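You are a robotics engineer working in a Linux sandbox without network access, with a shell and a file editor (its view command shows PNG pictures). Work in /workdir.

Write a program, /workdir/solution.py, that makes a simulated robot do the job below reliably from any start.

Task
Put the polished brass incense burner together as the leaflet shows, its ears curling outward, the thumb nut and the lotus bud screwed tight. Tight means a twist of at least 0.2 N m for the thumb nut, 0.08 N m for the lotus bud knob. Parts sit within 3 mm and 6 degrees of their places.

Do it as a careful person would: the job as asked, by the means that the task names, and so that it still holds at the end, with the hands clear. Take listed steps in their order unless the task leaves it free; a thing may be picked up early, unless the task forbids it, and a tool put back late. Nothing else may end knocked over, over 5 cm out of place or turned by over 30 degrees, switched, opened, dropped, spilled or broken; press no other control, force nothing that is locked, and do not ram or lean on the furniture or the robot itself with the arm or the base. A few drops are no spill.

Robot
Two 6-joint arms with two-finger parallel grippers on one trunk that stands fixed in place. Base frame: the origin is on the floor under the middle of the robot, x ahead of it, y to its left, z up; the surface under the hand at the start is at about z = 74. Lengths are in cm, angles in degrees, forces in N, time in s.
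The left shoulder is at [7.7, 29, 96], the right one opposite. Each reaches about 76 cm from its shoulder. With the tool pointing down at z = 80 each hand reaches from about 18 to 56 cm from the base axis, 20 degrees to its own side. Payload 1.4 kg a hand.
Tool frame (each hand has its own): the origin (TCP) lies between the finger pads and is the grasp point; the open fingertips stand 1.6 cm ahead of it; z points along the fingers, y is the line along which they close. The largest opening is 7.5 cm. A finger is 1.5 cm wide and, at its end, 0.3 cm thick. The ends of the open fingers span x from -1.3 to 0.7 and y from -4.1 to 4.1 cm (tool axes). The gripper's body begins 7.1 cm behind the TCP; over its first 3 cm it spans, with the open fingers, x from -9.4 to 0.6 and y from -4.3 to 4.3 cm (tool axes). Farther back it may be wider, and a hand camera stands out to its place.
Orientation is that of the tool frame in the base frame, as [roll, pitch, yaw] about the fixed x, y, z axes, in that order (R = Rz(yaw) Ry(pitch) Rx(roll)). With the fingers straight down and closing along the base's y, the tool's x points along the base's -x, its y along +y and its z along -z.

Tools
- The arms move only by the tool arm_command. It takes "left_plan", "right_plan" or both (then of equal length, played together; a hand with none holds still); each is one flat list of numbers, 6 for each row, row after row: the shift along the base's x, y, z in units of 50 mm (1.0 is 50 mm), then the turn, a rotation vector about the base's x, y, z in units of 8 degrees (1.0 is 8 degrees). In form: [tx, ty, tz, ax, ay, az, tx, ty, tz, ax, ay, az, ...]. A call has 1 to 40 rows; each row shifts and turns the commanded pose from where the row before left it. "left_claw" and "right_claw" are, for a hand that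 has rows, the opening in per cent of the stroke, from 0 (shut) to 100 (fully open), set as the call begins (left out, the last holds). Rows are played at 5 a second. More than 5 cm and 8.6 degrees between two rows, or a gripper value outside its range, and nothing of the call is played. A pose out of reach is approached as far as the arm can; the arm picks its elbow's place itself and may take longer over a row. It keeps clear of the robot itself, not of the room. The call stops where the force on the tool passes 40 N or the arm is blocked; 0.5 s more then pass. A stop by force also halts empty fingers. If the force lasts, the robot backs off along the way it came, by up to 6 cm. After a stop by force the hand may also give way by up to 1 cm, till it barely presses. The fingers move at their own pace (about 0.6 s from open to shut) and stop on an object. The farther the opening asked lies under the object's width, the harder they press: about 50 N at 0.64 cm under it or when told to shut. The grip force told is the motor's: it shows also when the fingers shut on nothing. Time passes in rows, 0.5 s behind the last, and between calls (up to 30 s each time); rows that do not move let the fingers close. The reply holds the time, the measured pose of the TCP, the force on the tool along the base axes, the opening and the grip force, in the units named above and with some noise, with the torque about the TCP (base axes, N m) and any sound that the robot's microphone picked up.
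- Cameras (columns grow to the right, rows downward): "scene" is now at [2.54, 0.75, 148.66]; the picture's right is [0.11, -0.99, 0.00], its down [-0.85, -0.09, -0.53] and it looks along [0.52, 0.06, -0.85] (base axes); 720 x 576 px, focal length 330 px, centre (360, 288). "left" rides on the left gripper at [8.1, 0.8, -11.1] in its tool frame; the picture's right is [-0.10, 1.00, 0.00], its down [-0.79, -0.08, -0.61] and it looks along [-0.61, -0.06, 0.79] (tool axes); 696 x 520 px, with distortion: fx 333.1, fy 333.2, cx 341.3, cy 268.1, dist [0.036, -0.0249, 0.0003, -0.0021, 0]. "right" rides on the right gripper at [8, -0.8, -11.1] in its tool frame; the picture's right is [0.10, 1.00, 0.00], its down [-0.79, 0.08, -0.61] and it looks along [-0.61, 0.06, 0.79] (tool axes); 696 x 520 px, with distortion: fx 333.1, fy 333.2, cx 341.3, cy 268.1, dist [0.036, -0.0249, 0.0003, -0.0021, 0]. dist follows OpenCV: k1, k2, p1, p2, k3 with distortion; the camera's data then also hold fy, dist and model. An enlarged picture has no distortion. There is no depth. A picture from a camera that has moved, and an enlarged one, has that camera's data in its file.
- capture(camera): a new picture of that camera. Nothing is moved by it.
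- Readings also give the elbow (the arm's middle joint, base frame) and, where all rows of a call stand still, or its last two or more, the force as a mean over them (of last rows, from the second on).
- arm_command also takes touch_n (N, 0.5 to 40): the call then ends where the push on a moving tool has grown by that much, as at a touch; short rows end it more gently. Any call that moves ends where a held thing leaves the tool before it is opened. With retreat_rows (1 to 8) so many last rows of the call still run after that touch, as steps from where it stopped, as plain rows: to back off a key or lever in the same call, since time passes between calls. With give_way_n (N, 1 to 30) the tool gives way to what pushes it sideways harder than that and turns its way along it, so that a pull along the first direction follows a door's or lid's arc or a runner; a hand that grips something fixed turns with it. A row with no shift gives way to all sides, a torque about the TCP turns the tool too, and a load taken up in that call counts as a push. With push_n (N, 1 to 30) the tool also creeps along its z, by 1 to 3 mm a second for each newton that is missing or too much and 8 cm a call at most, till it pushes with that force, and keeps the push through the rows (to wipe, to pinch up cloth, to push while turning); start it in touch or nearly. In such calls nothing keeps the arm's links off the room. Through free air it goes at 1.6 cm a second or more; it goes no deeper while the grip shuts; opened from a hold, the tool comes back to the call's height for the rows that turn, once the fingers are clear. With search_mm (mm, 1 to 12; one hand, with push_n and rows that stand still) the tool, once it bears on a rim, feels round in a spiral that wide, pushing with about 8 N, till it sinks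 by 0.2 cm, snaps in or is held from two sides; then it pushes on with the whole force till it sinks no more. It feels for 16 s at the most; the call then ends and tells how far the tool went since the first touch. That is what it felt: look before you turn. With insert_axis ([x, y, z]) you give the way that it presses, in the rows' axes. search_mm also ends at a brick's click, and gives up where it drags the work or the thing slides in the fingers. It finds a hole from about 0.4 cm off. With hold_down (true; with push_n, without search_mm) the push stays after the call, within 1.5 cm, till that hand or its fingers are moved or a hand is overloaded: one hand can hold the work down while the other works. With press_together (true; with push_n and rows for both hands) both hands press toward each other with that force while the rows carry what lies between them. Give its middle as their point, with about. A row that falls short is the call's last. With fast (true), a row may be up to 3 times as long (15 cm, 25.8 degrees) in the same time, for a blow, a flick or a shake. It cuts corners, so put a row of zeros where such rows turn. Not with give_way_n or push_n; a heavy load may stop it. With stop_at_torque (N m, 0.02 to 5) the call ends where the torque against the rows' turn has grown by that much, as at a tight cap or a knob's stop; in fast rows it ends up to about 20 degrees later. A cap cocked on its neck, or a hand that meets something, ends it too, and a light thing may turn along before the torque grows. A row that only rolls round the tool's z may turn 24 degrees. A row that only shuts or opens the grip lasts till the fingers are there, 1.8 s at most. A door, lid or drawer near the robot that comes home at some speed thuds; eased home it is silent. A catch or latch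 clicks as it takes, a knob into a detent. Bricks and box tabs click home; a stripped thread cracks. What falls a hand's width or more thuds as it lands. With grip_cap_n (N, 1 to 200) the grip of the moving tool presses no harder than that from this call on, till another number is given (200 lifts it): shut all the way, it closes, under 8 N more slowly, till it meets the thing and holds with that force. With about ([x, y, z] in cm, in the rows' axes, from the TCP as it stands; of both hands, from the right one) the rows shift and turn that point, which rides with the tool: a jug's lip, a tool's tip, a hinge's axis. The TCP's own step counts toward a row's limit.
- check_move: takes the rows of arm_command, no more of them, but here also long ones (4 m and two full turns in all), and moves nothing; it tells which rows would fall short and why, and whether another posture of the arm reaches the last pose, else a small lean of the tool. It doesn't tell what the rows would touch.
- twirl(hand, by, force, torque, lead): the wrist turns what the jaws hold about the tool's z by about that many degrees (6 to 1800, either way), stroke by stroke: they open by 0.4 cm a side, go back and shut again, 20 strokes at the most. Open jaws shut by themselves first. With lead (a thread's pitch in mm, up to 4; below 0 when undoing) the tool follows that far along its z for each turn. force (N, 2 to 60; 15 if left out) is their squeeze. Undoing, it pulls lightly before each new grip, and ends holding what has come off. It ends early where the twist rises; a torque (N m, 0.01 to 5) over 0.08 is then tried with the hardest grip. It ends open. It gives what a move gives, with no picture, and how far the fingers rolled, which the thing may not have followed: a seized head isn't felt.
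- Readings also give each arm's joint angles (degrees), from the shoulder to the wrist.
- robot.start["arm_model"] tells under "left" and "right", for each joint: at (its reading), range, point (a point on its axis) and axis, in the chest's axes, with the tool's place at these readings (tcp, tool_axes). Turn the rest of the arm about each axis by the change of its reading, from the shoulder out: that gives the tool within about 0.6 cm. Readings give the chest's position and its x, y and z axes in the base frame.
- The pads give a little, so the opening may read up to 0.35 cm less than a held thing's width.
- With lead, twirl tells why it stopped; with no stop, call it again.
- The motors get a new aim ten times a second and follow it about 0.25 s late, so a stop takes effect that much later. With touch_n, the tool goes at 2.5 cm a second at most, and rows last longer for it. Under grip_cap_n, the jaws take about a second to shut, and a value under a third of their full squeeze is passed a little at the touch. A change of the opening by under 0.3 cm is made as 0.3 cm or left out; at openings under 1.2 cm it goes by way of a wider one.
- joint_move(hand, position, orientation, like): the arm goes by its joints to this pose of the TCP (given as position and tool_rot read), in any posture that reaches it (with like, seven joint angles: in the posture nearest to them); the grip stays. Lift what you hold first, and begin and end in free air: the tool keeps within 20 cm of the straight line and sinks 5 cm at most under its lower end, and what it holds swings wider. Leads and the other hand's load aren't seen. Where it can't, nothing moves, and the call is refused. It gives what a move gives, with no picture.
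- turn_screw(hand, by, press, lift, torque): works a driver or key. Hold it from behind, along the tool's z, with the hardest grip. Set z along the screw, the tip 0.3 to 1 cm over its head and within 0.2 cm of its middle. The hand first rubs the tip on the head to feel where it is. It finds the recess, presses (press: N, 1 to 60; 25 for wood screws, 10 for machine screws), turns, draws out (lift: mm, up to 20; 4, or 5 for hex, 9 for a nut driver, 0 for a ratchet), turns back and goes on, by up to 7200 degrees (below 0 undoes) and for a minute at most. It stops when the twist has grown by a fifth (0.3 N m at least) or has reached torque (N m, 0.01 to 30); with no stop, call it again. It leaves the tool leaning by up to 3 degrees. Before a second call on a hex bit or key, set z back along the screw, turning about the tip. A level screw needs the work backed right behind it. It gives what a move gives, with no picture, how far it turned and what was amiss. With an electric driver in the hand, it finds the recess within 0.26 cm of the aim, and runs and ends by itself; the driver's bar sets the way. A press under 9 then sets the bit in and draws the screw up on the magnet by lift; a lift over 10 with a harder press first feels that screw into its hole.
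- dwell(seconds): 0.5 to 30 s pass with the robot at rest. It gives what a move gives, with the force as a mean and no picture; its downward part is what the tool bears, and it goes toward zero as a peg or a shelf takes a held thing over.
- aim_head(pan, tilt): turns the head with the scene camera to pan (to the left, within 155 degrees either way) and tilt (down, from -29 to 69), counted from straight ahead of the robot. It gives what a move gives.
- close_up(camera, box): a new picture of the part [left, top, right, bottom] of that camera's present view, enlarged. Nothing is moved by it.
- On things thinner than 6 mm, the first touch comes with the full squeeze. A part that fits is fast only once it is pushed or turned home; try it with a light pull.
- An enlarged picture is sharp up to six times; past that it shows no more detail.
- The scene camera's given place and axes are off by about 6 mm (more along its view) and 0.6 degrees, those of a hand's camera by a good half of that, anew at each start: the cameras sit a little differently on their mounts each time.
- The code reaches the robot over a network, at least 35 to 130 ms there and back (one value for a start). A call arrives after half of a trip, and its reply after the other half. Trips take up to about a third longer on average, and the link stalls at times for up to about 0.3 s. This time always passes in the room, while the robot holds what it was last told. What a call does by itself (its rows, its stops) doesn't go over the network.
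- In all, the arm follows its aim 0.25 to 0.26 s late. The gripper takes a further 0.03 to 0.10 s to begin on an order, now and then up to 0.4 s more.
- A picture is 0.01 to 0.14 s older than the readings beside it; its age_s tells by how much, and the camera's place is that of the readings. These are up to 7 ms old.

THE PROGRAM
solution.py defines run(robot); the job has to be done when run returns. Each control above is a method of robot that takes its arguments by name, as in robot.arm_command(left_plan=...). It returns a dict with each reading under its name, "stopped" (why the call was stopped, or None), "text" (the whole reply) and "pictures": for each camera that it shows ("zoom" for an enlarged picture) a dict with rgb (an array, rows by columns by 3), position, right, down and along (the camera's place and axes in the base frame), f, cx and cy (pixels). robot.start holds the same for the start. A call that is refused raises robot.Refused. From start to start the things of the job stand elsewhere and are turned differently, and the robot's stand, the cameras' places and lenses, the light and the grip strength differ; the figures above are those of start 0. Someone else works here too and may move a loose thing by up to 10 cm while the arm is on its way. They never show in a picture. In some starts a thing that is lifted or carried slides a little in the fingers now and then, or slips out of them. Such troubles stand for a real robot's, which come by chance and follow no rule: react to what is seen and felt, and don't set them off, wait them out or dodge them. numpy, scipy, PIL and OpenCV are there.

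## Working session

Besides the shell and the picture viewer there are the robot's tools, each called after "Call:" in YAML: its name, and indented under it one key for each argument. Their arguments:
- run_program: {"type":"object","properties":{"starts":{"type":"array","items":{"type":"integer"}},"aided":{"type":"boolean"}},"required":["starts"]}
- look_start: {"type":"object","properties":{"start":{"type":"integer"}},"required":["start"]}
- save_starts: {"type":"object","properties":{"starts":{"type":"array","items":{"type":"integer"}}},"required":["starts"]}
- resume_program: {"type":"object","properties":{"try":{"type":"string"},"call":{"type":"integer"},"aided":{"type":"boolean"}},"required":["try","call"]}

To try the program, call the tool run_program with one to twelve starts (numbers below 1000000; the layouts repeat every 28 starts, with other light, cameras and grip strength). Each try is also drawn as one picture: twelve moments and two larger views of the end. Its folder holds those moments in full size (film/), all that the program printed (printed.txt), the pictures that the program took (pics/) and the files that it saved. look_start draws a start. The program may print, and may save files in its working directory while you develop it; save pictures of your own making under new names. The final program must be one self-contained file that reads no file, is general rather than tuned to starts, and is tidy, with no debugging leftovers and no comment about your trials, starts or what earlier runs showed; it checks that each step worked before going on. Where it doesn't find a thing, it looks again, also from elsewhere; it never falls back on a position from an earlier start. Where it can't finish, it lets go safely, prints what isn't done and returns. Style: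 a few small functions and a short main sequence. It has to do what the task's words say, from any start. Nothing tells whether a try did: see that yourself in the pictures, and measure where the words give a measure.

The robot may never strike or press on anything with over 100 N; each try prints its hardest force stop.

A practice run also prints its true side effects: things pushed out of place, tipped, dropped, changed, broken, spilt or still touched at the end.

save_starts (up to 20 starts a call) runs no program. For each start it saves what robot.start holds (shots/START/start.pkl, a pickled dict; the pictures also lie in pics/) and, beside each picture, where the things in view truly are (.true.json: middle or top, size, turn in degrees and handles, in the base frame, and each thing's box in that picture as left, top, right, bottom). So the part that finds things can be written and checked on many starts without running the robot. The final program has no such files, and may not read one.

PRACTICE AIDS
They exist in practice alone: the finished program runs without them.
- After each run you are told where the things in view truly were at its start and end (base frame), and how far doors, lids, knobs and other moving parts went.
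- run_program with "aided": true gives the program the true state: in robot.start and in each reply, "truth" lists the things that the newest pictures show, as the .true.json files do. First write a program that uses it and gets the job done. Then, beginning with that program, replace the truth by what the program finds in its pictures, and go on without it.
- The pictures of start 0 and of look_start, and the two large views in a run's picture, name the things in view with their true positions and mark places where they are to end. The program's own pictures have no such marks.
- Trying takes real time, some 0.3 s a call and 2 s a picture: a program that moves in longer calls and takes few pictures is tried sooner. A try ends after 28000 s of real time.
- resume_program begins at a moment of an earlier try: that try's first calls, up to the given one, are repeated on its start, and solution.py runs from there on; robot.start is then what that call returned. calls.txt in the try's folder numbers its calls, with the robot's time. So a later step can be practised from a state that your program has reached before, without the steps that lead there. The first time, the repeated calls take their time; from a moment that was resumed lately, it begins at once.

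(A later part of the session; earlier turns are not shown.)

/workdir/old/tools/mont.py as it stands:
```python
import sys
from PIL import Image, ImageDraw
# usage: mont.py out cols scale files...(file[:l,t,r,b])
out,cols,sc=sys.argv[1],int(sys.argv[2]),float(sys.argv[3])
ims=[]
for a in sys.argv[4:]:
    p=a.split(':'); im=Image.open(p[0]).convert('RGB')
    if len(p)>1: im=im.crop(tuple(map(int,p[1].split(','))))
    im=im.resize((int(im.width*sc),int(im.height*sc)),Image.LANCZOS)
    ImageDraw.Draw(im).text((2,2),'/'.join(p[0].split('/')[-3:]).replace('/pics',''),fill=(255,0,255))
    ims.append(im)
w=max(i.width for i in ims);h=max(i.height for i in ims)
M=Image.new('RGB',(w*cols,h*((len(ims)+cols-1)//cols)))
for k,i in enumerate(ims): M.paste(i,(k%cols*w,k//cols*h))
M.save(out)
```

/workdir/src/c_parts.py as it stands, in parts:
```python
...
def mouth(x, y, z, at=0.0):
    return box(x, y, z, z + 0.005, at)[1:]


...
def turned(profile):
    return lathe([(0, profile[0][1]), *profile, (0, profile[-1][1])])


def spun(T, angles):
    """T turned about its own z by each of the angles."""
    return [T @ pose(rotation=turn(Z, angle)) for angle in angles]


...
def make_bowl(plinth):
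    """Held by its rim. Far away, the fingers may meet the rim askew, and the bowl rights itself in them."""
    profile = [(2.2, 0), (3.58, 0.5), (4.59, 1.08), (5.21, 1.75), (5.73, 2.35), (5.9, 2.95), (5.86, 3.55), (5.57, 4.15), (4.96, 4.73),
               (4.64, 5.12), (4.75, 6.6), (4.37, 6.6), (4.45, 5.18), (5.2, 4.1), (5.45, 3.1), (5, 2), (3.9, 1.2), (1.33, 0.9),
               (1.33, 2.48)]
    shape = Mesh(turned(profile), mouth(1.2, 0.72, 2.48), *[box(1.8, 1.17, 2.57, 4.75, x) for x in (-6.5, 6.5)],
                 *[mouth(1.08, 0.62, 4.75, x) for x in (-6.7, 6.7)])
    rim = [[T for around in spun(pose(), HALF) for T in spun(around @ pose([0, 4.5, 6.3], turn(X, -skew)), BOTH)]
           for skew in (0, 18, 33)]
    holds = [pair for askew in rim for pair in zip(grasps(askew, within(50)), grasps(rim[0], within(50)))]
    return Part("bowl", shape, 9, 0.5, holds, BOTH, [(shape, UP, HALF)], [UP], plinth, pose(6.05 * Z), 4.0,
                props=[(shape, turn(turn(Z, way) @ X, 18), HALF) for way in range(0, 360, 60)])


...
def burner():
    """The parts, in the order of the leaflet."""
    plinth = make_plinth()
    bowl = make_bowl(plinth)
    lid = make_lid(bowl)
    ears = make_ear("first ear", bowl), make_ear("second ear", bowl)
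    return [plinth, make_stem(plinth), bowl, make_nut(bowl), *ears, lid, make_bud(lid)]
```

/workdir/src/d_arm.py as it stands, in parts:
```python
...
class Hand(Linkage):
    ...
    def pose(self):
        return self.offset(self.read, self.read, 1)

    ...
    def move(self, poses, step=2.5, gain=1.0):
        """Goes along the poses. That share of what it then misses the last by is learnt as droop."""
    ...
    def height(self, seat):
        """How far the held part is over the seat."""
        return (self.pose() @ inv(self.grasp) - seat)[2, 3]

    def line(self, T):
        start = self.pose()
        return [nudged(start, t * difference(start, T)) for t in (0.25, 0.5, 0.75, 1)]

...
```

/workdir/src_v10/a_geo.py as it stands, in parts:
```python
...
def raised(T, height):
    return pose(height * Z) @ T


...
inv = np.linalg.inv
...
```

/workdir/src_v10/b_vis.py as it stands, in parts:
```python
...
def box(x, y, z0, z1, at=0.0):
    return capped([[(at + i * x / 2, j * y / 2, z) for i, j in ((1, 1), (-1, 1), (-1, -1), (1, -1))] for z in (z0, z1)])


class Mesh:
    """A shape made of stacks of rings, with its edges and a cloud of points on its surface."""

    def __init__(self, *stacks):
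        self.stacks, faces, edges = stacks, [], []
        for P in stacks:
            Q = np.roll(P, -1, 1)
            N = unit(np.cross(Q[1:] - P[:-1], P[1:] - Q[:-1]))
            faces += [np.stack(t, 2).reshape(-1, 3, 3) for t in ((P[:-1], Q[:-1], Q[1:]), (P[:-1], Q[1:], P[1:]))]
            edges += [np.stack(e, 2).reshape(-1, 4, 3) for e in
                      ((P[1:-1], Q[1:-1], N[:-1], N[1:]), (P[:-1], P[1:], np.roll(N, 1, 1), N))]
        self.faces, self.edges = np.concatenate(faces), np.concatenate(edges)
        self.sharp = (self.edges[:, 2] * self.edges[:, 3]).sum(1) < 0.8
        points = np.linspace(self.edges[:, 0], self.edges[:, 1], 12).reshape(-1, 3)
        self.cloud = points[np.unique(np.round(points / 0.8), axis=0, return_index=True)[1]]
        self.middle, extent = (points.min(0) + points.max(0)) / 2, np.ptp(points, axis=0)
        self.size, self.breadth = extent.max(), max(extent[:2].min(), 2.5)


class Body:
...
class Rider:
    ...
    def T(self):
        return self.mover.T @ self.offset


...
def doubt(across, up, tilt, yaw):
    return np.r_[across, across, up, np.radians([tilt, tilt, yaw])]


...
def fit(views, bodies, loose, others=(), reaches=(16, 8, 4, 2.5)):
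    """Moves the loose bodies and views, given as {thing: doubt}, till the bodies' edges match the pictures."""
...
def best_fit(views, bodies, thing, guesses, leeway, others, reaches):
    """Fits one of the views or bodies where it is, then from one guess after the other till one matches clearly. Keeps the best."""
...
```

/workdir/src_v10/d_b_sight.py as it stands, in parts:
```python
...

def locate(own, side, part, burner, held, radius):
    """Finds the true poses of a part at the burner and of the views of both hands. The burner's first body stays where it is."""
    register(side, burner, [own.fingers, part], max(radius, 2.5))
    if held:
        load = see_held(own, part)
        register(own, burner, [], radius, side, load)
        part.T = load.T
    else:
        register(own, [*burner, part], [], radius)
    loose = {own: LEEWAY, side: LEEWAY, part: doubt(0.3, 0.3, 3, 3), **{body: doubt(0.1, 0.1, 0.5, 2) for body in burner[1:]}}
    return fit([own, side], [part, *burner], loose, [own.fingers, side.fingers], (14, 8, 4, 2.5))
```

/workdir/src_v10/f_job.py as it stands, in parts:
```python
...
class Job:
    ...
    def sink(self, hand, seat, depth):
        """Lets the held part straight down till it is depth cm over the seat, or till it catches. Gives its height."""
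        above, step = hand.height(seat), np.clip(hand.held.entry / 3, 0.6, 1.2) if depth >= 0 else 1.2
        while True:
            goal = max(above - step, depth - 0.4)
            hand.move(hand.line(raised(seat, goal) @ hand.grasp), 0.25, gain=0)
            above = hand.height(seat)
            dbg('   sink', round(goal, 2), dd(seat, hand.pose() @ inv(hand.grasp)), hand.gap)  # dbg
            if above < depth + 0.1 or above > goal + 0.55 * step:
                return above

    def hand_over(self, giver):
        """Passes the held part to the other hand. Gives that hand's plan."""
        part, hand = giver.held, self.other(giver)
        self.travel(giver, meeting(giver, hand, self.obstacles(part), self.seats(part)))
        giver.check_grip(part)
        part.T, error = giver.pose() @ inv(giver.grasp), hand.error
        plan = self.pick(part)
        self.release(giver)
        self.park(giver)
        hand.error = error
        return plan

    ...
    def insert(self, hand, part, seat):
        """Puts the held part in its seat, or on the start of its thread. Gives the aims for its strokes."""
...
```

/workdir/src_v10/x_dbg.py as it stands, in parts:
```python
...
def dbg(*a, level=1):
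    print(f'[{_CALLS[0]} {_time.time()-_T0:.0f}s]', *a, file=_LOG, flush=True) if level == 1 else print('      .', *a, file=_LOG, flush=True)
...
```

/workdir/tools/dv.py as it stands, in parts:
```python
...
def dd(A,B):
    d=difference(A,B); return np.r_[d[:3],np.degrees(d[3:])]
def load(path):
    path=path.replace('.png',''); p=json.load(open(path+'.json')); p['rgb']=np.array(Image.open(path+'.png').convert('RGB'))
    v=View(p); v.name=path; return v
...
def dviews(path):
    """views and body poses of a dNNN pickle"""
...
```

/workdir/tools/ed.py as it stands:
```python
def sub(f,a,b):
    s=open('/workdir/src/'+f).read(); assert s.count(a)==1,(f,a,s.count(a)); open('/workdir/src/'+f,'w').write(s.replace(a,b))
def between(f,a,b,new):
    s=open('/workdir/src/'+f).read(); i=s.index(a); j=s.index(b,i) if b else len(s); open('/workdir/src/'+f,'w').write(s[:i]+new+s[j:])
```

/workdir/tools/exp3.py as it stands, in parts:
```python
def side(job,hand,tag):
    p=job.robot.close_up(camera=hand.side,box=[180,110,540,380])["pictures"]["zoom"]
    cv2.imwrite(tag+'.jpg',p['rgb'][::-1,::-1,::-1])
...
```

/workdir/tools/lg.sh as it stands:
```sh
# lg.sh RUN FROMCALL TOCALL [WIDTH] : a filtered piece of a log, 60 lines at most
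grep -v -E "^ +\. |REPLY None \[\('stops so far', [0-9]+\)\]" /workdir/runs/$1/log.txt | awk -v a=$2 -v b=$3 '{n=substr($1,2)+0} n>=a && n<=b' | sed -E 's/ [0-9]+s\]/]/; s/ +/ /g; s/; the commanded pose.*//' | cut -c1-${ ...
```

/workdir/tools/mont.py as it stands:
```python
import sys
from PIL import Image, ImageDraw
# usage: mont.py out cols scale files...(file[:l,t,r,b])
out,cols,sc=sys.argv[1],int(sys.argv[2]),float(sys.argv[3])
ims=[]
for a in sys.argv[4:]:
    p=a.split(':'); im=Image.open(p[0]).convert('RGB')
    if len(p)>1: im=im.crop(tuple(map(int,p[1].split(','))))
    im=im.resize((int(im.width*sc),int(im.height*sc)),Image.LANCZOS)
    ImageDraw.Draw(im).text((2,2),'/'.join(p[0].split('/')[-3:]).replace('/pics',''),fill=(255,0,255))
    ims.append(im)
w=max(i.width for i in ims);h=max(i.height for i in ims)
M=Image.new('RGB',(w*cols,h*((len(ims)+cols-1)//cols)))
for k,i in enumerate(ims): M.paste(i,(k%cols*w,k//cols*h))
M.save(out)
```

View /workdir/v/m.jpg

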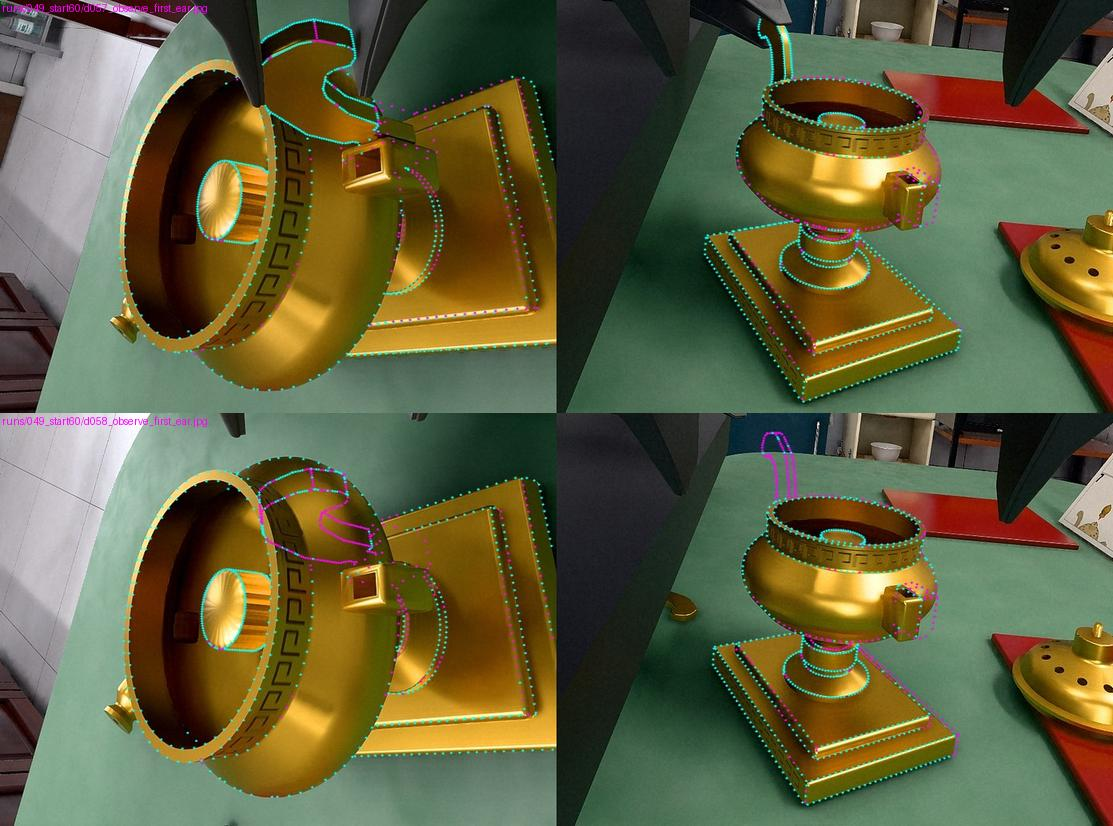

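```bash
cd /workdir && cat > tools/yawtrace.py <<'EOF'
import pickle,glob,sys,numpy as np,os
for R in sys.argv[1:]:
    out=[]
    for f in sorted(glob.glob(f'runs/{R}/d*_observe*.pkl')):
        d=pickle.load(open(f,'rb')); b=dict(d['bodies'][::-1])
        if 'bowl' in b and 'plinth' in b:
            y=lambda T:np.degrees(np.arctan2(T[1,0],T[0,0]))
            out.append(f"{d['call']}{os.path.basename(f)[13:16]}:{(y(b['bowl'])-y(b['plinth'])+90)%180-90:.1f}")
    print(R,' '.join(out[:40]))
EOF
python3 tools/yawtrace.py 049_start60 049_start57 049_start63 049_start58; grep -A14 -i "truly" runs/049_start60/printed.txt | head -40 | cut -c1-200; sh tools/lg.sh 049_start60 60 150 170
```

```text
049_start60 83bow:6.8 86bow:-0.3 94bow:-1.4 100bow:1.7 157bow:6.2 162bow:6.8 251thu:7.4 254thu:7.2 257thu:6.1 260thu:5.5 263thu:5.2 270thu:5.1 276thu:4.8 326thu:5.3 378thu:5.3 470fir:5.5 473fir:5.8 480fir:6.0 485fir:6.8 503fir:6.4 519fir:6.7 535fir:6.8 553fir:6.6 569fir:6.7 585fir:6.7 603fir:6.6 619fir:6.8 635fir:6.6 653fir:6.8
049_start57 82bow:-0.8 85bow:-0.5 93bow:0.2 98bow:-0.0 171thu:-0.5 174thu:-0.6 177thu:-3.3 180thu:-4.7 183thu:-4.5 188thu:-4.4 238thu:-4.9 290thu:-4.8 304fir:-4.0 307fir:-3.7 316fir:-3.6 321fir:-3.4 335sec:-3.2 338sec:-3.7 341sec:-3.8 350sec:-3.8 355sec:-3.8 369lid:-3.9 373lid:-3.5 378lid:-3.9 383lid:-4.1 430lot:-4.6 433lot:-4.9 436lot:-5.1 439lot:-5.1 442lot:-5.1 446lot:-5.2 496lot:-4.7 548lot:-4.3
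049_start63 89bow:-4.0 92bow:1.2 102bow:0.3 107bow:0.6 168thu:-0.4 171thu:-1.0 174thu:-0.7 177thu:-0.8 181thu:-0.8 186thu:-0.9 236thu:-0.8 283thu:-0.5 286thu:-1.2 289thu:-0.7 292thu:-0.7 320thu:-0.7 323thu:-0.7 326thu:-0.9 329thu:-0.7 353thu:-0.7 369fir:0.4 372fir:0.4 375fir:0.3 382fir:0.4 387fir:0.4 401sec:1.1 405sec:0.6 414sec:0.5 419sec:0.5 433lid:0.0 436lid:-0.1 441lid:-0.1 446lid:-0.0 461lot:-1.0 464lot:-0.7 467lot:-0.5 470lot:-1.7 473lot:-1.6 477lot:-0.9 527lot:-1.2
049_start58 79bow:0.3 82bow:0.0 90bow:-0.0 95bow:0.2 216thu:-0.2 219thu:-2.2 222thu:-1.9 225thu:-2.1 228thu:-2.3 235thu:-2.3 243thu:-2.2 248thu:-2.2 298thu:-2.1 350thu:-2.1 365fir:-1.3 368fir:-1.4 376fir:-1.3 386fir:-1.1 391fir:-1.2 405sec:-0.5 408sec:-1.2 411sec:-1.1 414sec:-1.1 417sec:-1.0 421sec:-1.1 424sec:-1.1 432sec:-1.1 437sec:-1.1 451lid:-1.1 454lid:-1.0 459lid:-1.6 464lid:-2.0 478lot:-2.1 481lot:-2.6 484lot:-2.0 487lot:-2.4 490lot:-2.2 495lot:-2.6 545lot:-2.3 597lot:-3.1
[60] sink 1.35 [-0.05 -0.17 1.49 -0.22 -0.14 -0.04] 4.08
[61] sink 0.29 [ 0. -0.19 0.4 -0.42 -0.25 -0.04] 4.08
[62] sink -0.4 [ 0.01 -0.24 0.04 -0.31 -0.08 0.06] 4.08
[64] observe [0.86 0.82] [0.79 0.88] jump [ 0.05 0.21 -0.1 -0.59 -0.97 -0.38] slid [0.08 0. 0. 0.03 0.82 1.19]
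[64] seated [ 0.08 -0.04 -0.07 -0.38 -0.42 -1.51] 
[69] observe [0.83 0.85] [0.79 0.88] jump [-0.07 -0.09 0.05 0.05 0.16 0.15] slid 
[69] confirm [ 0.05 0.01 -0.08 0.12 -0.09 -1.32] 
[69] CHECKPOINT stem call 69
[69] plan bowl 1.2 left 0 use 0 [ 11 48 56 68 -14 -60] [-55 41 58 69 7 25] [27. -8. 80.] [0. 0. 1.]
[73] look bowl 0.9 jump [ 1.17 1.47 1.08 -2.38 0.79 -1.39] part [55.49 38.79 78.63] [0.03 0.01 1. ] 0.03 
[73] plan bowl 1.2 left 0 use 0 [ 11 50 54 72 -10 -61] [-59 42 59 69 2 21] [27. -8. 80.] [0. 0. 1.]
[75] look bowl 0.89 jump [-0.05 -0.05 0.04 0.08 0.27 -0.04] part [55.49 38.79 78.63] [0.03 0.01 1. ] -0.03 
[77] grip bowl 0.31 54.4 [-0.13 -0.11 -0.11 0.07 0.53 0.14]
[78] lift 0.31 [ 0.02 0.76 0.71 0.31 -0.42 0.02]
[83] observe [0.84 0.83] [0.8 0.86] jump [-1.85 0.17 -1.36 1.72 -2.06 1.3 ] slid [ 0.03 0.36 0.69 -4.1 -0.02 -4.69]
[86] observe [0.86 0.81] [0.75 0.9 ] jump [ 0.17 0.09 0.02 -0.38 -0.03 -0.25] slid [ 0. 0.01 -0.01 -0.07 -0. -0.09]
[86] miss [-0.12 -0. -0.15] [ 0.53 -0.05 0.28]
[88] sink 2.93 [-0.12 0.16 2.5 0.44 0.35 -0.01] 0.29
[89] sink 1.3 [ 0.01 -0. 1.73 -0.29 -0.33 0.19] 0.29
[90] sink 0.53 [ 0.17 -0.09 1.35 -0.47 -0.55 0.43] 0.26
[91] rub [ 0.14 -0.02 1.49 -0.07 -0.51 0.33]
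[92] sink 0.29 [ 0.12 -0.12 1.35 -0.7 -0.28 0.47] 0.26
[94] observe [0.81 0.76] [0.7 0.82] jump [ 0.33 0.3 0.03 -0.12 0.42 0.66] slid [-0.02 -0.32 -0.22 3.35 0.12 1.95]
[94] seated [ 0.1 0.1 1.65 -1.17 3.04 -1.41] 
[96] sink 0.9 [ 0.11 0.03 1.7 -0.58 -0.4 0.33] 0.26
[97] rub [ 0.14 0.1 1.74 -0.01 -0.21 0.11]
[98] sink 0.54 [ 0.18 0.01 1.63 -0.67 -0.51 0.45] 0.26
[100] observe [0.8 0.75] [0.65 0.85] jump [-0.15 -0.11 0.07 0.16 -0.38 -0.69] slid [ 0.03 -0.03 0.02 0.01 0.32 -1.95]
[100] seated [ 0.07 -0. 1.65 -0.25 -0.48 1.67] 
[104] sink 0.93 [-0.02 -0.1 1.04 -0.24 0.06 0.56] 0.29
[105] sink -0.16 [ 0.04 -0.14 0.2 -0.36 -0.37 0.43] 0.26
[106] sink -0.4 [ 0.09 -0.13 0.18 -0.36 -0.36 0.33] 0.26
[107] sink -0.4 [ 0.12 -0.13 0.16 -0.46 -0.38 0.33] 0.26
[108] sink -0.4 [ 0.09 -0.16 0.16 -0.46 -0.38 0.23] 0.26
[109] sink -0.4 [ 0.16 -0.13 0.14 -0.34 -0.46 0.35] 0.26
[110] sink -0.4 [ 0.18 -0.14 0.13 -0.44 -0.47 0.25] 0.26
[111] sink -0.4 [ 0.22 -0.1 0.12 -0.64 -0.51 0.25] 0.26
[112] sink -0.4 [ 0.12 -0.17 0.16 -0.46 -0.38 0.33] 0.26
[113] sink -0.4 [ 0.22 -0.13 0.15 -0.33 -0.56 0.47] 0.26
[114] sink -0.4 [ 0.16 -0.17 0.13 -0.64 -0.51 0.25] 0.26
[115] sink -0.4 [ 0.19 -0.15 0.13 -0.7 -0.73 0.49] 0.26
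[116] sink -0.4 [ 0.16 -0.17 0.17 -0.72 -0.63 0.47] 0.26
[117] sink -0.4 [ 0.18 -0.19 0.16 -0.52 -0.59 0.47] 0.26
[118] sink -0.4 [ 0.22 -0.12 0.11 -0.68 -0.82 0.41] 0.26
[119] sink -0.4 [ 0.11 -0.2 0.18 -0.62 -0.62 0.57] 0.26
[120] sink -0.4 [ 0.11 -0.19 0.2 -0.72 -0.63 0.47] 0.26
[121] sink -0.4 [ 0.13 -0.2 0.16 -0.9 -0.76 0.49] 0.26
[122] sink -0.4 [ 0.07 -0.18 0.16 -0.72 -0.63 0.47] 0.26
[123] sink -0.4 [ 0.14 -0.17 0.15 -0.7 -0.73 0.49] 0.26
[124] sink -0.4 [ 0.1 -0.17 0.15 -0.7 -0.73 0.49] 0.26
[125] sink -0.4 [ 0.14 -0.16 0.17 -0.86 -0.96 0.63] 0.26
[126] sink -0.4 [ 0.11 -0.2 0.15 -0.78 -0.84 0.51] 0.26
[127] sink -0.4 [ 0.12 -0.18 0.17 -0.78 -0.85 0.61] 0.26
[128] sink -0.4 [ 0.13 -0.19 0.17 -0.96 -0.98 0.63] 0.26
[129] sink -0.4 [ 0.11 -0.22 0.18 -1.02 -1.19 0.56] 0.26
[130] sink -0.4 [ 0.11 -0.22 0.18 -0.86 -0.96 0.63] 0.26
[131] sink -0.4 [ 0.12 -0.22 0.16 -1.04 -1.1 0.65] 0.26
[132] sink -0.4 [ 0.11 -0.22 0.17 -0.88 -0.87 0.71] 0.26
[133] sink -0.4 [ 0.14 -0.21 0.19 -1.04 -1.1 0.75] 0.26
[134] sink -0.4 [ 0.09 -0.18 0.19 -1.22 -1.23 0.76] 0.26
```

```bash
cd /workdir && sh tools/lg.sh 049_start60 150 260 170 | head -40; tail -5 runs/049_start60/printed.txt | cut -c1-300; ls runs/049_start60/*observe_bowl.jpg runs/049_start60/*observe_thumb*.jpg; cat runs/049_start60/../049_start60/film/* 2>/dev/null | head -0; ls runs | tail -12
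```

```text
[150] sink -0.4 [ 0.09 -0.23 0.23 -1.2 -1.34 0.98] 0.26
[151] sink -0.4 [ 0.11 -0.2 0.25 -1.38 -1.47 1. ] 0.26
[152] sink -0.4 [ 0.07 -0.22 0.26 -1.39 -1.38 1.08] 0.26
[153] rub [ 0.01 -0.02 0.26 -0.93 -1.35 5.1 ]
[154] sink -0.4 [ 0.19 -0.1 0.24 -1.3 -1.35 1.08] 0.26
[155] sink -0.4 [ 0.08 -0.17 0.28 -1.3 -1.36 1.08] 0.26
[157] observe [0.77 0.72] [0.64 0.84] jump [-0.04 0.22 -0.1 -0.1 0.67 0.01] slid [ 0.09 0.18 0.2 -1.73 0.9 -0.75]
[157] seated [ 0.05 0.26 0.02 -0.29 -2.02 6.19] 
[162] observe [0.74 0.73] [0.68 0.79] jump [-0.26 -0.29 0.1 -0.72 -0.42 0.53] slid 
[162] confirm [ 0.03 0.16 -0.07 0.61 0.18 6.83] 
[162] CHECKPOINT bowl call 162
[162] plan lotus bud 0.91 right 2 use 0 [12 47 75 61 -3 47] [ 12 49 74 66 3 -26] [ 43. -24. 75.] [-0.8 -0.6 0.1]
[166] look lotus bud 0.94 jump [-0. 0.82 -0.14 -1.77 -1.52 -0.53] part [ 42.86 -17.77 75.69] [-0.84 0.55 -0.04] -0.019 
[166] plan lotus bud 0.76 right 2 use 0 [11 45 79 58 -2 46] [ 9 45 80 61 -1 -30] [ 43. -24. 75.] [-0.8 -0.6 0.1]
[168] look lotus bud 0.95 jump [ 0.04 -0.02 0.02 -0.16 -0.07 0.04] part [ 42.86 -17.77 75.69] [-0.84 0.55 -0.04] -0.019 
[170] grip lotus bud 2.57 53.9 [ 0.16 -0.04 -0. -0.07 -0.16 0.11]
[171] lift 2.57 [-0.02 -0.09 -0.2 0.07 0.07 0.18]
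[173] sink 1.77 [-0.08 0.03 1.58 0.04 0.16 -0.1 ] 2.57
[174] sink 0.38 [-0.07 0.08 0.31 0.03 0.02 0.02] 2.57
[175] sink -0.89 [-0. -0. -0.49 -0.06 -0.19 -0.06] 2.57
[176] sink -1.69 [ 0.08 -0.03 -0.53 -0.14 -0.39 -0.15] 2.57
[180] look lotus bud 0.93 jump [ 0.35 0.38 0.48 -1.03 1.38 -0. ] part [ 41.07 -25.02 75.29] [-0.77 -0.64 0.03] 0.003 
[180] plan lotus bud 0.76 right 1 use 0 [ -4 24 123 8 -26 -34] [-25 56 86 79 -26 27] [ 31. -30. 74.] [-0.1 0.1 1. ]
[183] look lotus bud 0.8 jump [-0.21 0.36 0.85 -1.58 2.01 -0.62] part [ 40.87 -25.3 75.36] [-0.77 -0.64 0.06] 0.007 
[183] plan lotus bud 1.02 right 1 use 0 [ -7 26 128 -6 -32 -35] [-11 55 84 77 -21 22] [ 31. -25. 74.] [-0.1 0.1 1. ]
[185] look lotus bud 0.76 jump [-0.11 -0.11 0.09 0.09 -0.14 -0.52] part [ 40.87 -25.31 75.36] [-0.76 -0.64 0.06] 0.0 
[187] grip lotus bud 2.57 53.8 [-0.12 0.07 -0.01 0.13 0.16 -0.22]
[188] lift 2.57 [ 0.15 -0.06 0.35 -0.25 0.07 0.24]
[189] REPLY stopped in row 15 (right hand): the held thing left the tool
[189] TROUBLE the right arm was stopped in row 15 (right hand): the held thing left the tool
[200] burner [-0.15 -0.02 0. 0. 0. -0.58]
[200] survey 58 [('thumb ', [52.0, -17.0, 76.0, 1.0]), ('first ', [58.0, -4.0, 78.0, 1.0]), ('second', [58.0, -13.0, 78.0, 1.0]), ('lid', [46.0, -6.0, 77.0, 1.0]), ('lotu
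[200] plan lotus bud 1.07 right 2 use 0 [ 6 35 102 51 -5 23] [ 5 36 100 51 2 -55] [ 37. -28. 75.] [-0.5 -0.9 0.1]
[203] look lotus bud 0.91 jump [ 0.26 0.08 -0.35 0.38 0.35 0.05] part [ 32.3 -22.49 75.59] [-0.96 0.28 0. ] 0.034 
[203] plan lotus bud 1.04 right 2 use 0 [ 6 34 104 50 -4 23] [ 9 48 77 64 0 -31] [ 43. -24. 75.] [-0.8 -0.6 0.1]
[205] look lotus bud 0.93 jump [ 0. -0.07 0.02 -0.25 0.34 -0.02] part [ 32.3 -22.49 75.58] [-0.96 0.28 -0. ] 0.022 
[207] grip lotus bud 2.6 53.6 [ 0.01 0.03 -0.02 0.23 0.15 -0.15]
[208] lift 2.6 [-0.18 0.06 0.31 -0.14 0.01 0.01]
[210] sink 1.59 [ 0.06 0.02 1.74 0.08 -0.27 -0.13] 2.57
[211] sink 0.54 [ 0.04 -0.01 0.55 0.02 -0.04 0.04] 2.57
Trying again: the first ear is not seen where it should be.
Trying again: the first ear is not seen where it should be.
Trying again: the first ear is not seen where it should be.
Trying again: the first ear is not seen where it should be.
Not in place: first ear, second ear, lid, lotus bud.
runs/049_start60/d014_observe_bowl.jpg
runs/049_start60/d015_observe_bowl.jpg
runs/049_start60/d016_observe_bowl.jpg
runs/049_start60/d017_observe_bowl.jpg
runs/049_start60/d018_observe_bowl.jpg
runs/049_start60/d019_observe_bowl.jpg
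runs/049_start60/d034_observe_thumb_nut.jpg
runs/049_start60/d035_observe_thumb_nut.jpg
runs/049_start60/d036_observe_thumb_nut.jpg
runs/049_start60/d037_observe_thumb_nut.jpg
runs/049_start60/d038_observe_thumb_nut.jpg
runs/049_start60/d039_observe_thumb_nut.jpg
runs/049_start60/d040_observe_thumb_nut.jpg
runs/049_start60/d041_observe_thumb_nut.jpg
runs/049_start60/d042_observe_thumb_nut.jpg
048_start40
048_start44
049_start57
049_start58
049_start60
049_start62
049_start63
049_start64
049_start65
049_start67
049_start69
049_start70
```

```bash
cd /workdir && R=runs/049_start60 && python3 tools/mont.py v/m.jpg 1 0.8 $R/d018_observe_bowl.jpg $R/d019_observe_bowl.jpg $R/d042_observe_thumb_nut.jpg; cat tools/dv.py; cat tools/ck.py; cat tools/main_dev.py
```

```text
import json,pickle,glob,os,sys,time
from PIL import Image
for _f in sorted(glob.glob('/workdir/src/[a-w]_*.py')):
    exec(compile(open(_f).read(),_f,'exec'))
np.set_printoptions(suppress=True,linewidth=200,precision=2)
def readpose(r,s): return pose(r[s+'_position'],Rot.from_euler('xyz',r[s+'_tool_rot'],degrees=True).as_matrix())
def dd(A,B):
    d=difference(A,B); return np.r_[d[:3],np.degrees(d[3:])]
def load(path):
    path=path.replace('.png',''); p=json.load(open(path+'.json')); p['rgb']=np.array(Image.open(path+'.png').convert('RGB'))
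    v=View(p); v.name=path; return v
def draw(view,bodies,blockers=(),sc=1,flip=False):
    im=cv2.resize(view.rgb.astype(np.uint8),None,fx=sc,fy=sc,interpolation=cv2.INTER_CUBIC)
    for b in bodies:
        P,D=visible(view,b,[*bodies,*blockers],500)[:2]
        if len(P)<1: continue
        uv,n,o,s=nearest_edges(view,b,P,D,2.5)
        for p,oo,ss in zip(uv,o,s):
            cv2.circle(im,tuple(np.round(((p+.5)*sc-.5)*16).astype(int)),14,(0,255,255) if abs(oo)<1.5 and ss>.3 else (255,0,255),-1,cv2.LINE_AA,4)
    return np.ascontiguousarray(im[::-1,::-1]) if flip else im
def mont(ims,cols,out='/workdir/v/a.png',sc=1):
    h=max(i.shape[0] for i in ims);w=max(i.shape[1] for i in ims)
    M=np.zeros((h*((len(ims)+cols-1)//cols),w*cols,3),np.uint8)
    for k,i in enumerate(ims): M[k//cols*h:k//cols*h+i.shape[0],k%cols*w:k%cols*w+i.shape[1]]=i
    if sc!=1: M=cv2.resize(M,None,fx=sc,fy=sc,interpolation=cv2.INTER_AREA)
    Image.fromarray(M).save(out)
def at(x,y,z,yaw=0): return pose([x,y,z],turn(Z,yaw))
import builtins
builtins.dbg=lambda *a,level=1: print(*a)
builtins.dbg_view=lambda *a: None
class _F: pass
def dviews(path):
    """views and body poses of a dNNN pickle"""
    path=glob.glob(path+'*.pkl')[0]; d=pickle.load(open(path,'rb')); run=os.path.dirname(path); out=[]
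    js=[(f,json.load(open(f))) for f in sorted(glob.glob(run+'/pics/*zoom.json'))]
    for T,read,f,c,call,fg in d['views']:
        name=min(js,key=lambda j:norm(np.array(j[1]['position'])-read[:3,3])+abs(j[1]['f']-f)+norm(np.array([j[1]['cx'],j[1]['cy']])-.5-c))[0]
        v=load(name[:-5]); v.T=T; out.append(v)
        if fg: v.fingers=Body(Mesh(*fingers(fg[1])),fg[0]); v.gap=fg[1]
    return out,dict(d['bodies'])
import sys; sys.path.insert(0,'/workdir/tools')
from tplan import *
import pickle as _pickle
_CALLS=[0]; src=open('/workdir/src/x_dbg.py').read(); exec(src[src.index('def restore'):src.index('_NAMES = ')])
def ck(name): return restore(None,pickle.load(open(f'/workdir/runs/{name}.pkl','rb')))
_run = run
def run(robot):
    robot = _Counted(robot)
    if not STATE: return _run(robot)
    job = restore(robot, STATE)
    for part in job.parts:
        if part.name == 'thumb nut' and part not in job.built: persist(job, job.stand_up, job.parts[-1], 3)
        if part not in job.built and not build(job, part): break
    clear_hands(job)
```

View /workdir/v/m.jpg

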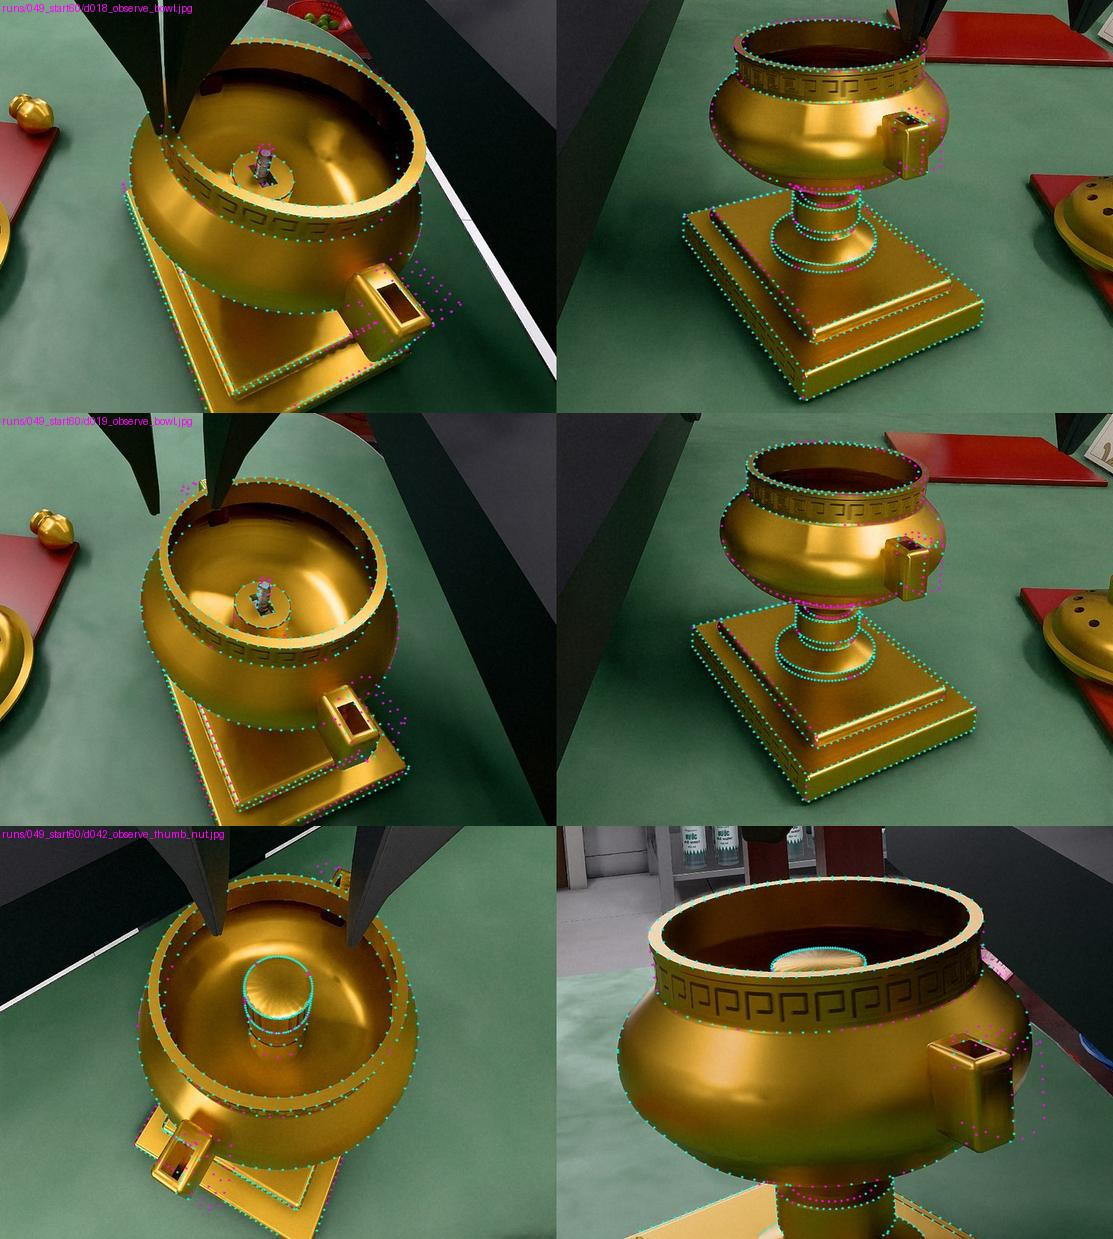

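```bash
cd /workdir && export OMP_NUM_THREADS=1 && cat tools/ed.py && cat > tools/tlug.py <<'EOF'
import sys; sys.path.insert(0,'/workdir/tools')
from dv import *
import builtins
builtins.dbg=lambda *a,level=1: None
P={p.name:p for p in burner()}
lugs=Mesh(*P['bowl'].shape.stacks[2:]); body=Mesh(P['bowl'].shape.stacks[0])
yaw=lambda T:np.degrees(np.arctan2(T[1,0],T[0,0]))
for R in sys.argv[1:]:
    fs=sorted(glob.glob(f'runs/{R}/d*_observe*.pkl'))
    for f in fs[:26]:
        d=pickle.load(open(f,'rb'))
        if 'bowl' not in dict(d['bodies']): continue
        views,B=dviews(f[:-4]); t0=time.time()
        others=[Body(P[n].shape,T) for n,T in d['bodies'] if n!='bowl']+[Body(body,B['bowl'])]+[v.fingers for v in views]
        out=[]
        for a in range(-15,16,3):
            b=Body(lugs,spun(B['bowl'],[a])[0])
            m=fit(views,[b],{b:doubt(0.01,0.01,0.01,1)},others,(4,))
            out.append((m.share,yaw(b.T)-yaw(B['bowl'])))
        out=np.array(out); k=out[:,0].argmax()
        print(os.path.basename(f)[:18],d['call'],'est %.1f'%((yaw(B['bowl'])-yaw(B['plinth'])+90)%180-90),'best %.1f'%((out[k,1]+180)%360-180),(out[:,0]*100).round().astype(int),'%.1fs'%(time.time()-t0))
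EOF
python3 tools/tlug.py 049_start60 | head -30
```

```text
def sub(f,a,b):
    s=open('/workdir/src/'+f).read(); assert s.count(a)==1,(f,a,s.count(a)); open('/workdir/src/'+f,'w').write(s.replace(a,b))
def between(f,a,b,new):
    s=open('/workdir/src/'+f).read(); i=s.index(a); j=s.index(b,i) if b else len(s); open('/workdir/src/'+f,'w').write(s[:i]+new+s[j:])
d014_observe_bowl. 83 est 6.8 best -8.4 [32 37 62 54 39 34 32 28 25 21 23] 0.2s
d015_observe_bowl. 86 est -0.3 best -8.5 [35 38 68 45 35 34 28 25 22 21 22] 0.2s
d016_observe_bowl. 94 est -1.4 best -6.2 [27 27 33 64 38 27 23 22 15 14 19] 0.2s
d017_observe_bowl. 100 est 1.7 best -8.3 [24 27 56 44 26 26 18 17 12 12 14] 0.2s
d018_observe_bowl. 157 est 6.2 best -8.6 [28 33 52 50 26 27 25 12 12 11 10] 0.2s
d019_observe_bowl. 162 est 6.8 best -8.7 [29 28 60 39 24 26 21 10 11  8  7] 0.3s
d034_observe_thumb 251 est 7.4 best -9.3 [27 29 45 27 28 29 13 13 10 15 13] 0.2s
d035_observe_thumb 254 est 7.2 best -8.9 [24 29 49 30 24 22 15 12 10 10  9] 0.2s
d036_observe_thumb 257 est 6.1 best -8.5 [22 21 53 34 19 22 12  9  7  7  7] 0.3s
d037_observe_thumb 260 est 5.5 best -8.7 [27 26 52 34 24 24 14 13  9 11 11] 0.3s
d038_observe_thumb 263 est 5.2 best -8.7 [22 24 56 34 19 24 16 13  9 10 11] 0.3s
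d039_observe_thumb 270 est 5.1 best -8.8 [24 24 55 34 18 26 15 14  8 10 11] 0.3s
d040_observe_thumb 276 est 4.8 best -8.7 [20 22 51 35 22 25 16 13  8 10 11] 0.3s
d041_observe_thumb 326 est 5.3 best -8.8 [27 27 57 36 22 25 13 13 11 11 11] 0.4s
d042_observe_thumb 378 est 5.3 best -8.6 [23 26 48 34 23 25 16 12  9 10 11] 0.4s
d055_observe_first 470 est 5.5 best -8.1 [27 27 54 50 29 32 26 15 18 13 13] 0.3s
d056_observe_first 473 est 5.8 best -5.9 [22 26 45 48 30 26 21 16 15 12  9] 0.3s
d057_observe_first 480 est 6.0 best -8.4 [18 26 46 41 24 19 19 14 11  9  6] 0.3s
d058_observe_first 485 est 6.8 best -9.2 [16 32 53 28 23 26 14 12 10 12 11] 0.3s
d060_observe_first 503 est 6.4 best -8.7 [28 45 74 59 37 32 22 15 16 14 14] 0.3s
d062_observe_first 519 est 6.7 best -9.0 [25 40 69 50 33 31 22 16 14 14 11] 0.3s
```

```bash
cd /workdir && export OMP_NUM_THREADS=1 && (python3 tools/tlug.py 049_start57 049_start58 049_start62 049_start63 049_start64 > /tmp/l1.txt &  python3 tools/tlug.py 049_start65 049_start67 049_start69 049_start70 048_start40 048_start44 > /tmp/l2.txt; wait); cat /tmp/l1.txt /tmp/l2.txt | wc -l; cat /tmp/l1.txt /tmp/l2.txt | awk '($6>1.5||$6<-1.5)' | head -40
```

```text
239
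d031_observe_thumb 174 est -0.6 best -2.9 [11 21 23 26 44 29 21 23 13 12 10] 0.3s
d015_observe_bowl. 93 est 1.2 best -5.8 [14 15 22 32 31 31 20 15 10  6  6] 0.2s
d057_observe_lid.p 385 est 0.2 best -1.9 [13 16 28 22 54 53 26 30 18 17 14] 0.3s
d051_observe_lid.p 360 est 1.3 best -2.9 [ 9 17 15 25 51 31 17 26  8 11  9] 0.2s
d052_observe_lid.p 364 est 1.3 best -2.1 [ 6 12 18 20 49 40 23 23  7 10  7] 0.2s
```

```bash
cd /workdir && export OMP_NUM_THREADS=1 && cat > /tmp/e.py <<'EOF'
import sys; sys.path.insert(0,'/workdir/tools')
from ed import *
sub('b_vis.py','''    """A shape made of stacks of rings, with its edges and a cloud of points on its surface."""

    def __init__(self, *stacks):
        self.stacks, faces, edges = stacks, [], []
        for P in stacks:''','''    """A shape made of stacks of rings, with its edges and a cloud of points on its surface.
    Its lugs are stacks too: they alone show how an otherwise round shape is turned."""

    def __init__(self, *stacks, lugs=()):
        self.stacks, self.lugs, faces, edges = (*stacks, *lugs), lugs, [], []
        for P in self.stacks:''')
sub('c_parts.py','''    shape = Mesh(turned(profile), mouth(1.2, 0.72, 2.48), *[box(1.8, 1.17, 2.57, 4.75, x) for x in (-6.5, 6.5)],
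                 *[mouth(1.08, 0.62, 4.75, x) for x in (-6.7, 6.7)])
''','''    lugs = [stack for side in (-1, 1) for stack in (box(1.8, 1.17, 2.57, 4.75, 6.5 * side), mouth(1.08, 0.62, 4.75, 6.7 * side))]
    shape = Mesh(turned(profile), mouth(1.2, 0.72, 2.48), lugs=lugs)
''')
sub('d_b_sight.py','''def locate(own''','''def see_lugs(views, body, others):
    """Turns a round body about its axis to where its lugs match best."""
    lugs, rest = Body(Mesh(*body.mesh.lugs), body.T), Body(Mesh(body.mesh.stacks[0]), body.T)
    best_fit(views, [lugs], lugs, spun(body.T, range(-30, 31, 3)), doubt(0.01, 0.01, 0.01, 1), [rest, *others], (4,))
    body.T = lugs.T


def locate(own''')
sub('d_b_sight.py','''    return fit([own, side], [part, *burner], loose, [own.fingers, side.fingers], (14, 8, 4, 2.5))''',
'''    bodies, grippers = [part, *burner], [own.fingers, side.fingers]
    fit([own, side], bodies, loose, grippers, (14, 8, 4))
    for body in bodies:
        if body.mesh.lugs:
            see_lugs([own, side], body, [other for other in bodies + grippers if other is not body])
    return fit([own, side], bodies, loose, grippers, (4, 2.5))''')
between('f_job.py','''        while True:
            goal = max(above - step''','''    def hand_over''','''        goal = above
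        while depth + 0.1 < above < goal + 0.55 * step and goal > depth - 0.4:
            goal = max(above - step, depth - 0.4)
            hand.move(hand.line(raised(seat, goal) @ hand.grasp), 0.25, gain=0)
            above = hand.height(seat)
            dbg('   sink', round(goal, 2), dd(seat, hand.pose() @ inv(hand.grasp)), hand.gap)  # dbg
        return above

''')
EOF
python3 /tmp/e.py && cat > tools/tlug2.py <<'EOF'
import sys; sys.path.insert(0,'/workdir/tools')
from dv import *
import builtins
builtins.dbg=lambda *a,level=1: None
P={p.name:p for p in burner()}
yaw=lambda T:np.degrees(np.arctan2(T[1,0],T[0,0]))
for R in sys.argv[1:]:
    out=[]
    for f in sorted(glob.glob(f'runs/{R}/d*_observe*.pkl'))[:30]:
        d=pickle.load(open(f,'rb'))
        if 'bowl' not in dict(d['bodies']): continue
        views,B=dviews(f[:-4]); b=Body(P['bowl'].shape,B['bowl'])
        see_lugs(views,b,[Body(P[n].shape,T) for n,T in d['bodies'] if n!='bowl']+[v.fingers for v in views])
        out.append('%.0f'%((yaw(b.T)-yaw(B['bowl'])+180)%360-180))
    print(R,' '.join(out))
EOF
(python3 tools/tlug2.py 049_start60 049_start57 049_start58 049_start62 049_start63 049_start64 > /tmp/l1.txt &  python3 tools/tlug2.py 049_start65 049_start67 049_start69 049_start70 048_start40 048_start44 > /tmp/l2.txt; wait); cat /tmp/l1.txt /tmp/l2.txt | sed 's/-0/0/g'
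```

```text
049_start60 -8 -9 -6 -8 -9 -9 -9 -9 -8 -9 -9 -9 -9 -9 -9 -8 -6 -8 -9 -9 -9 -9 -9 -9 -9
049_start57 0 0 0 0 0 -3 0 0 0 0 0 0 0 0 0 0 0 0 0 0 0 0 0 0 0 0
049_start58 0 0 0 0 0 0 0 0 0 0 0 0 0 0 0 0 0 0 0 0 0 0 0 0 0 0
049_start62 0 0 0 0 0 0 0 0 0 0 0 0 0 0 0 0 0 0 0 0 0 0 0 0 0 0
049_start63 0 0 0 0 0 0 0 0 0 0 0 0 0 0 0 0 0 0 0 0 0 0 0 0 0
049_start64 0 0 0 0 0 0 0 0 0 0 0 0 0 0 0 0 0 0 0 0 0 0 0 0 0 0
049_start65 0 0 0 0 0 0 0 0 0 0 0 0 0 0 0 0 0 0 0 0 0 0 0 0 0
049_start67 0 0 0 0 0 0 0 0 0 0 0 0 0 0 0 0 0 0 0 0 0 0 0 0 0
049_start69 0 0 0 0 0 0 0 0 0 0 0 0 0 0 0 0 0 0 0 0 0 0 0 0 0 0
049_start70 0 0 0 0 0 0 0 0 0 0 0 0 0 0 0 0 0 0 0 0 -3 0 0 0 0 0
048_start40 0 0 0 0 0 0 0 0 0 0 0 0 0 0 0 0 0 0 0 0 0 0 0 0 0 0
048_start44 0 0 0 0 0 0 0 0 0 0 0 0 0 0 0 0 0 0 0 0 0 0 0 0 0 0
```

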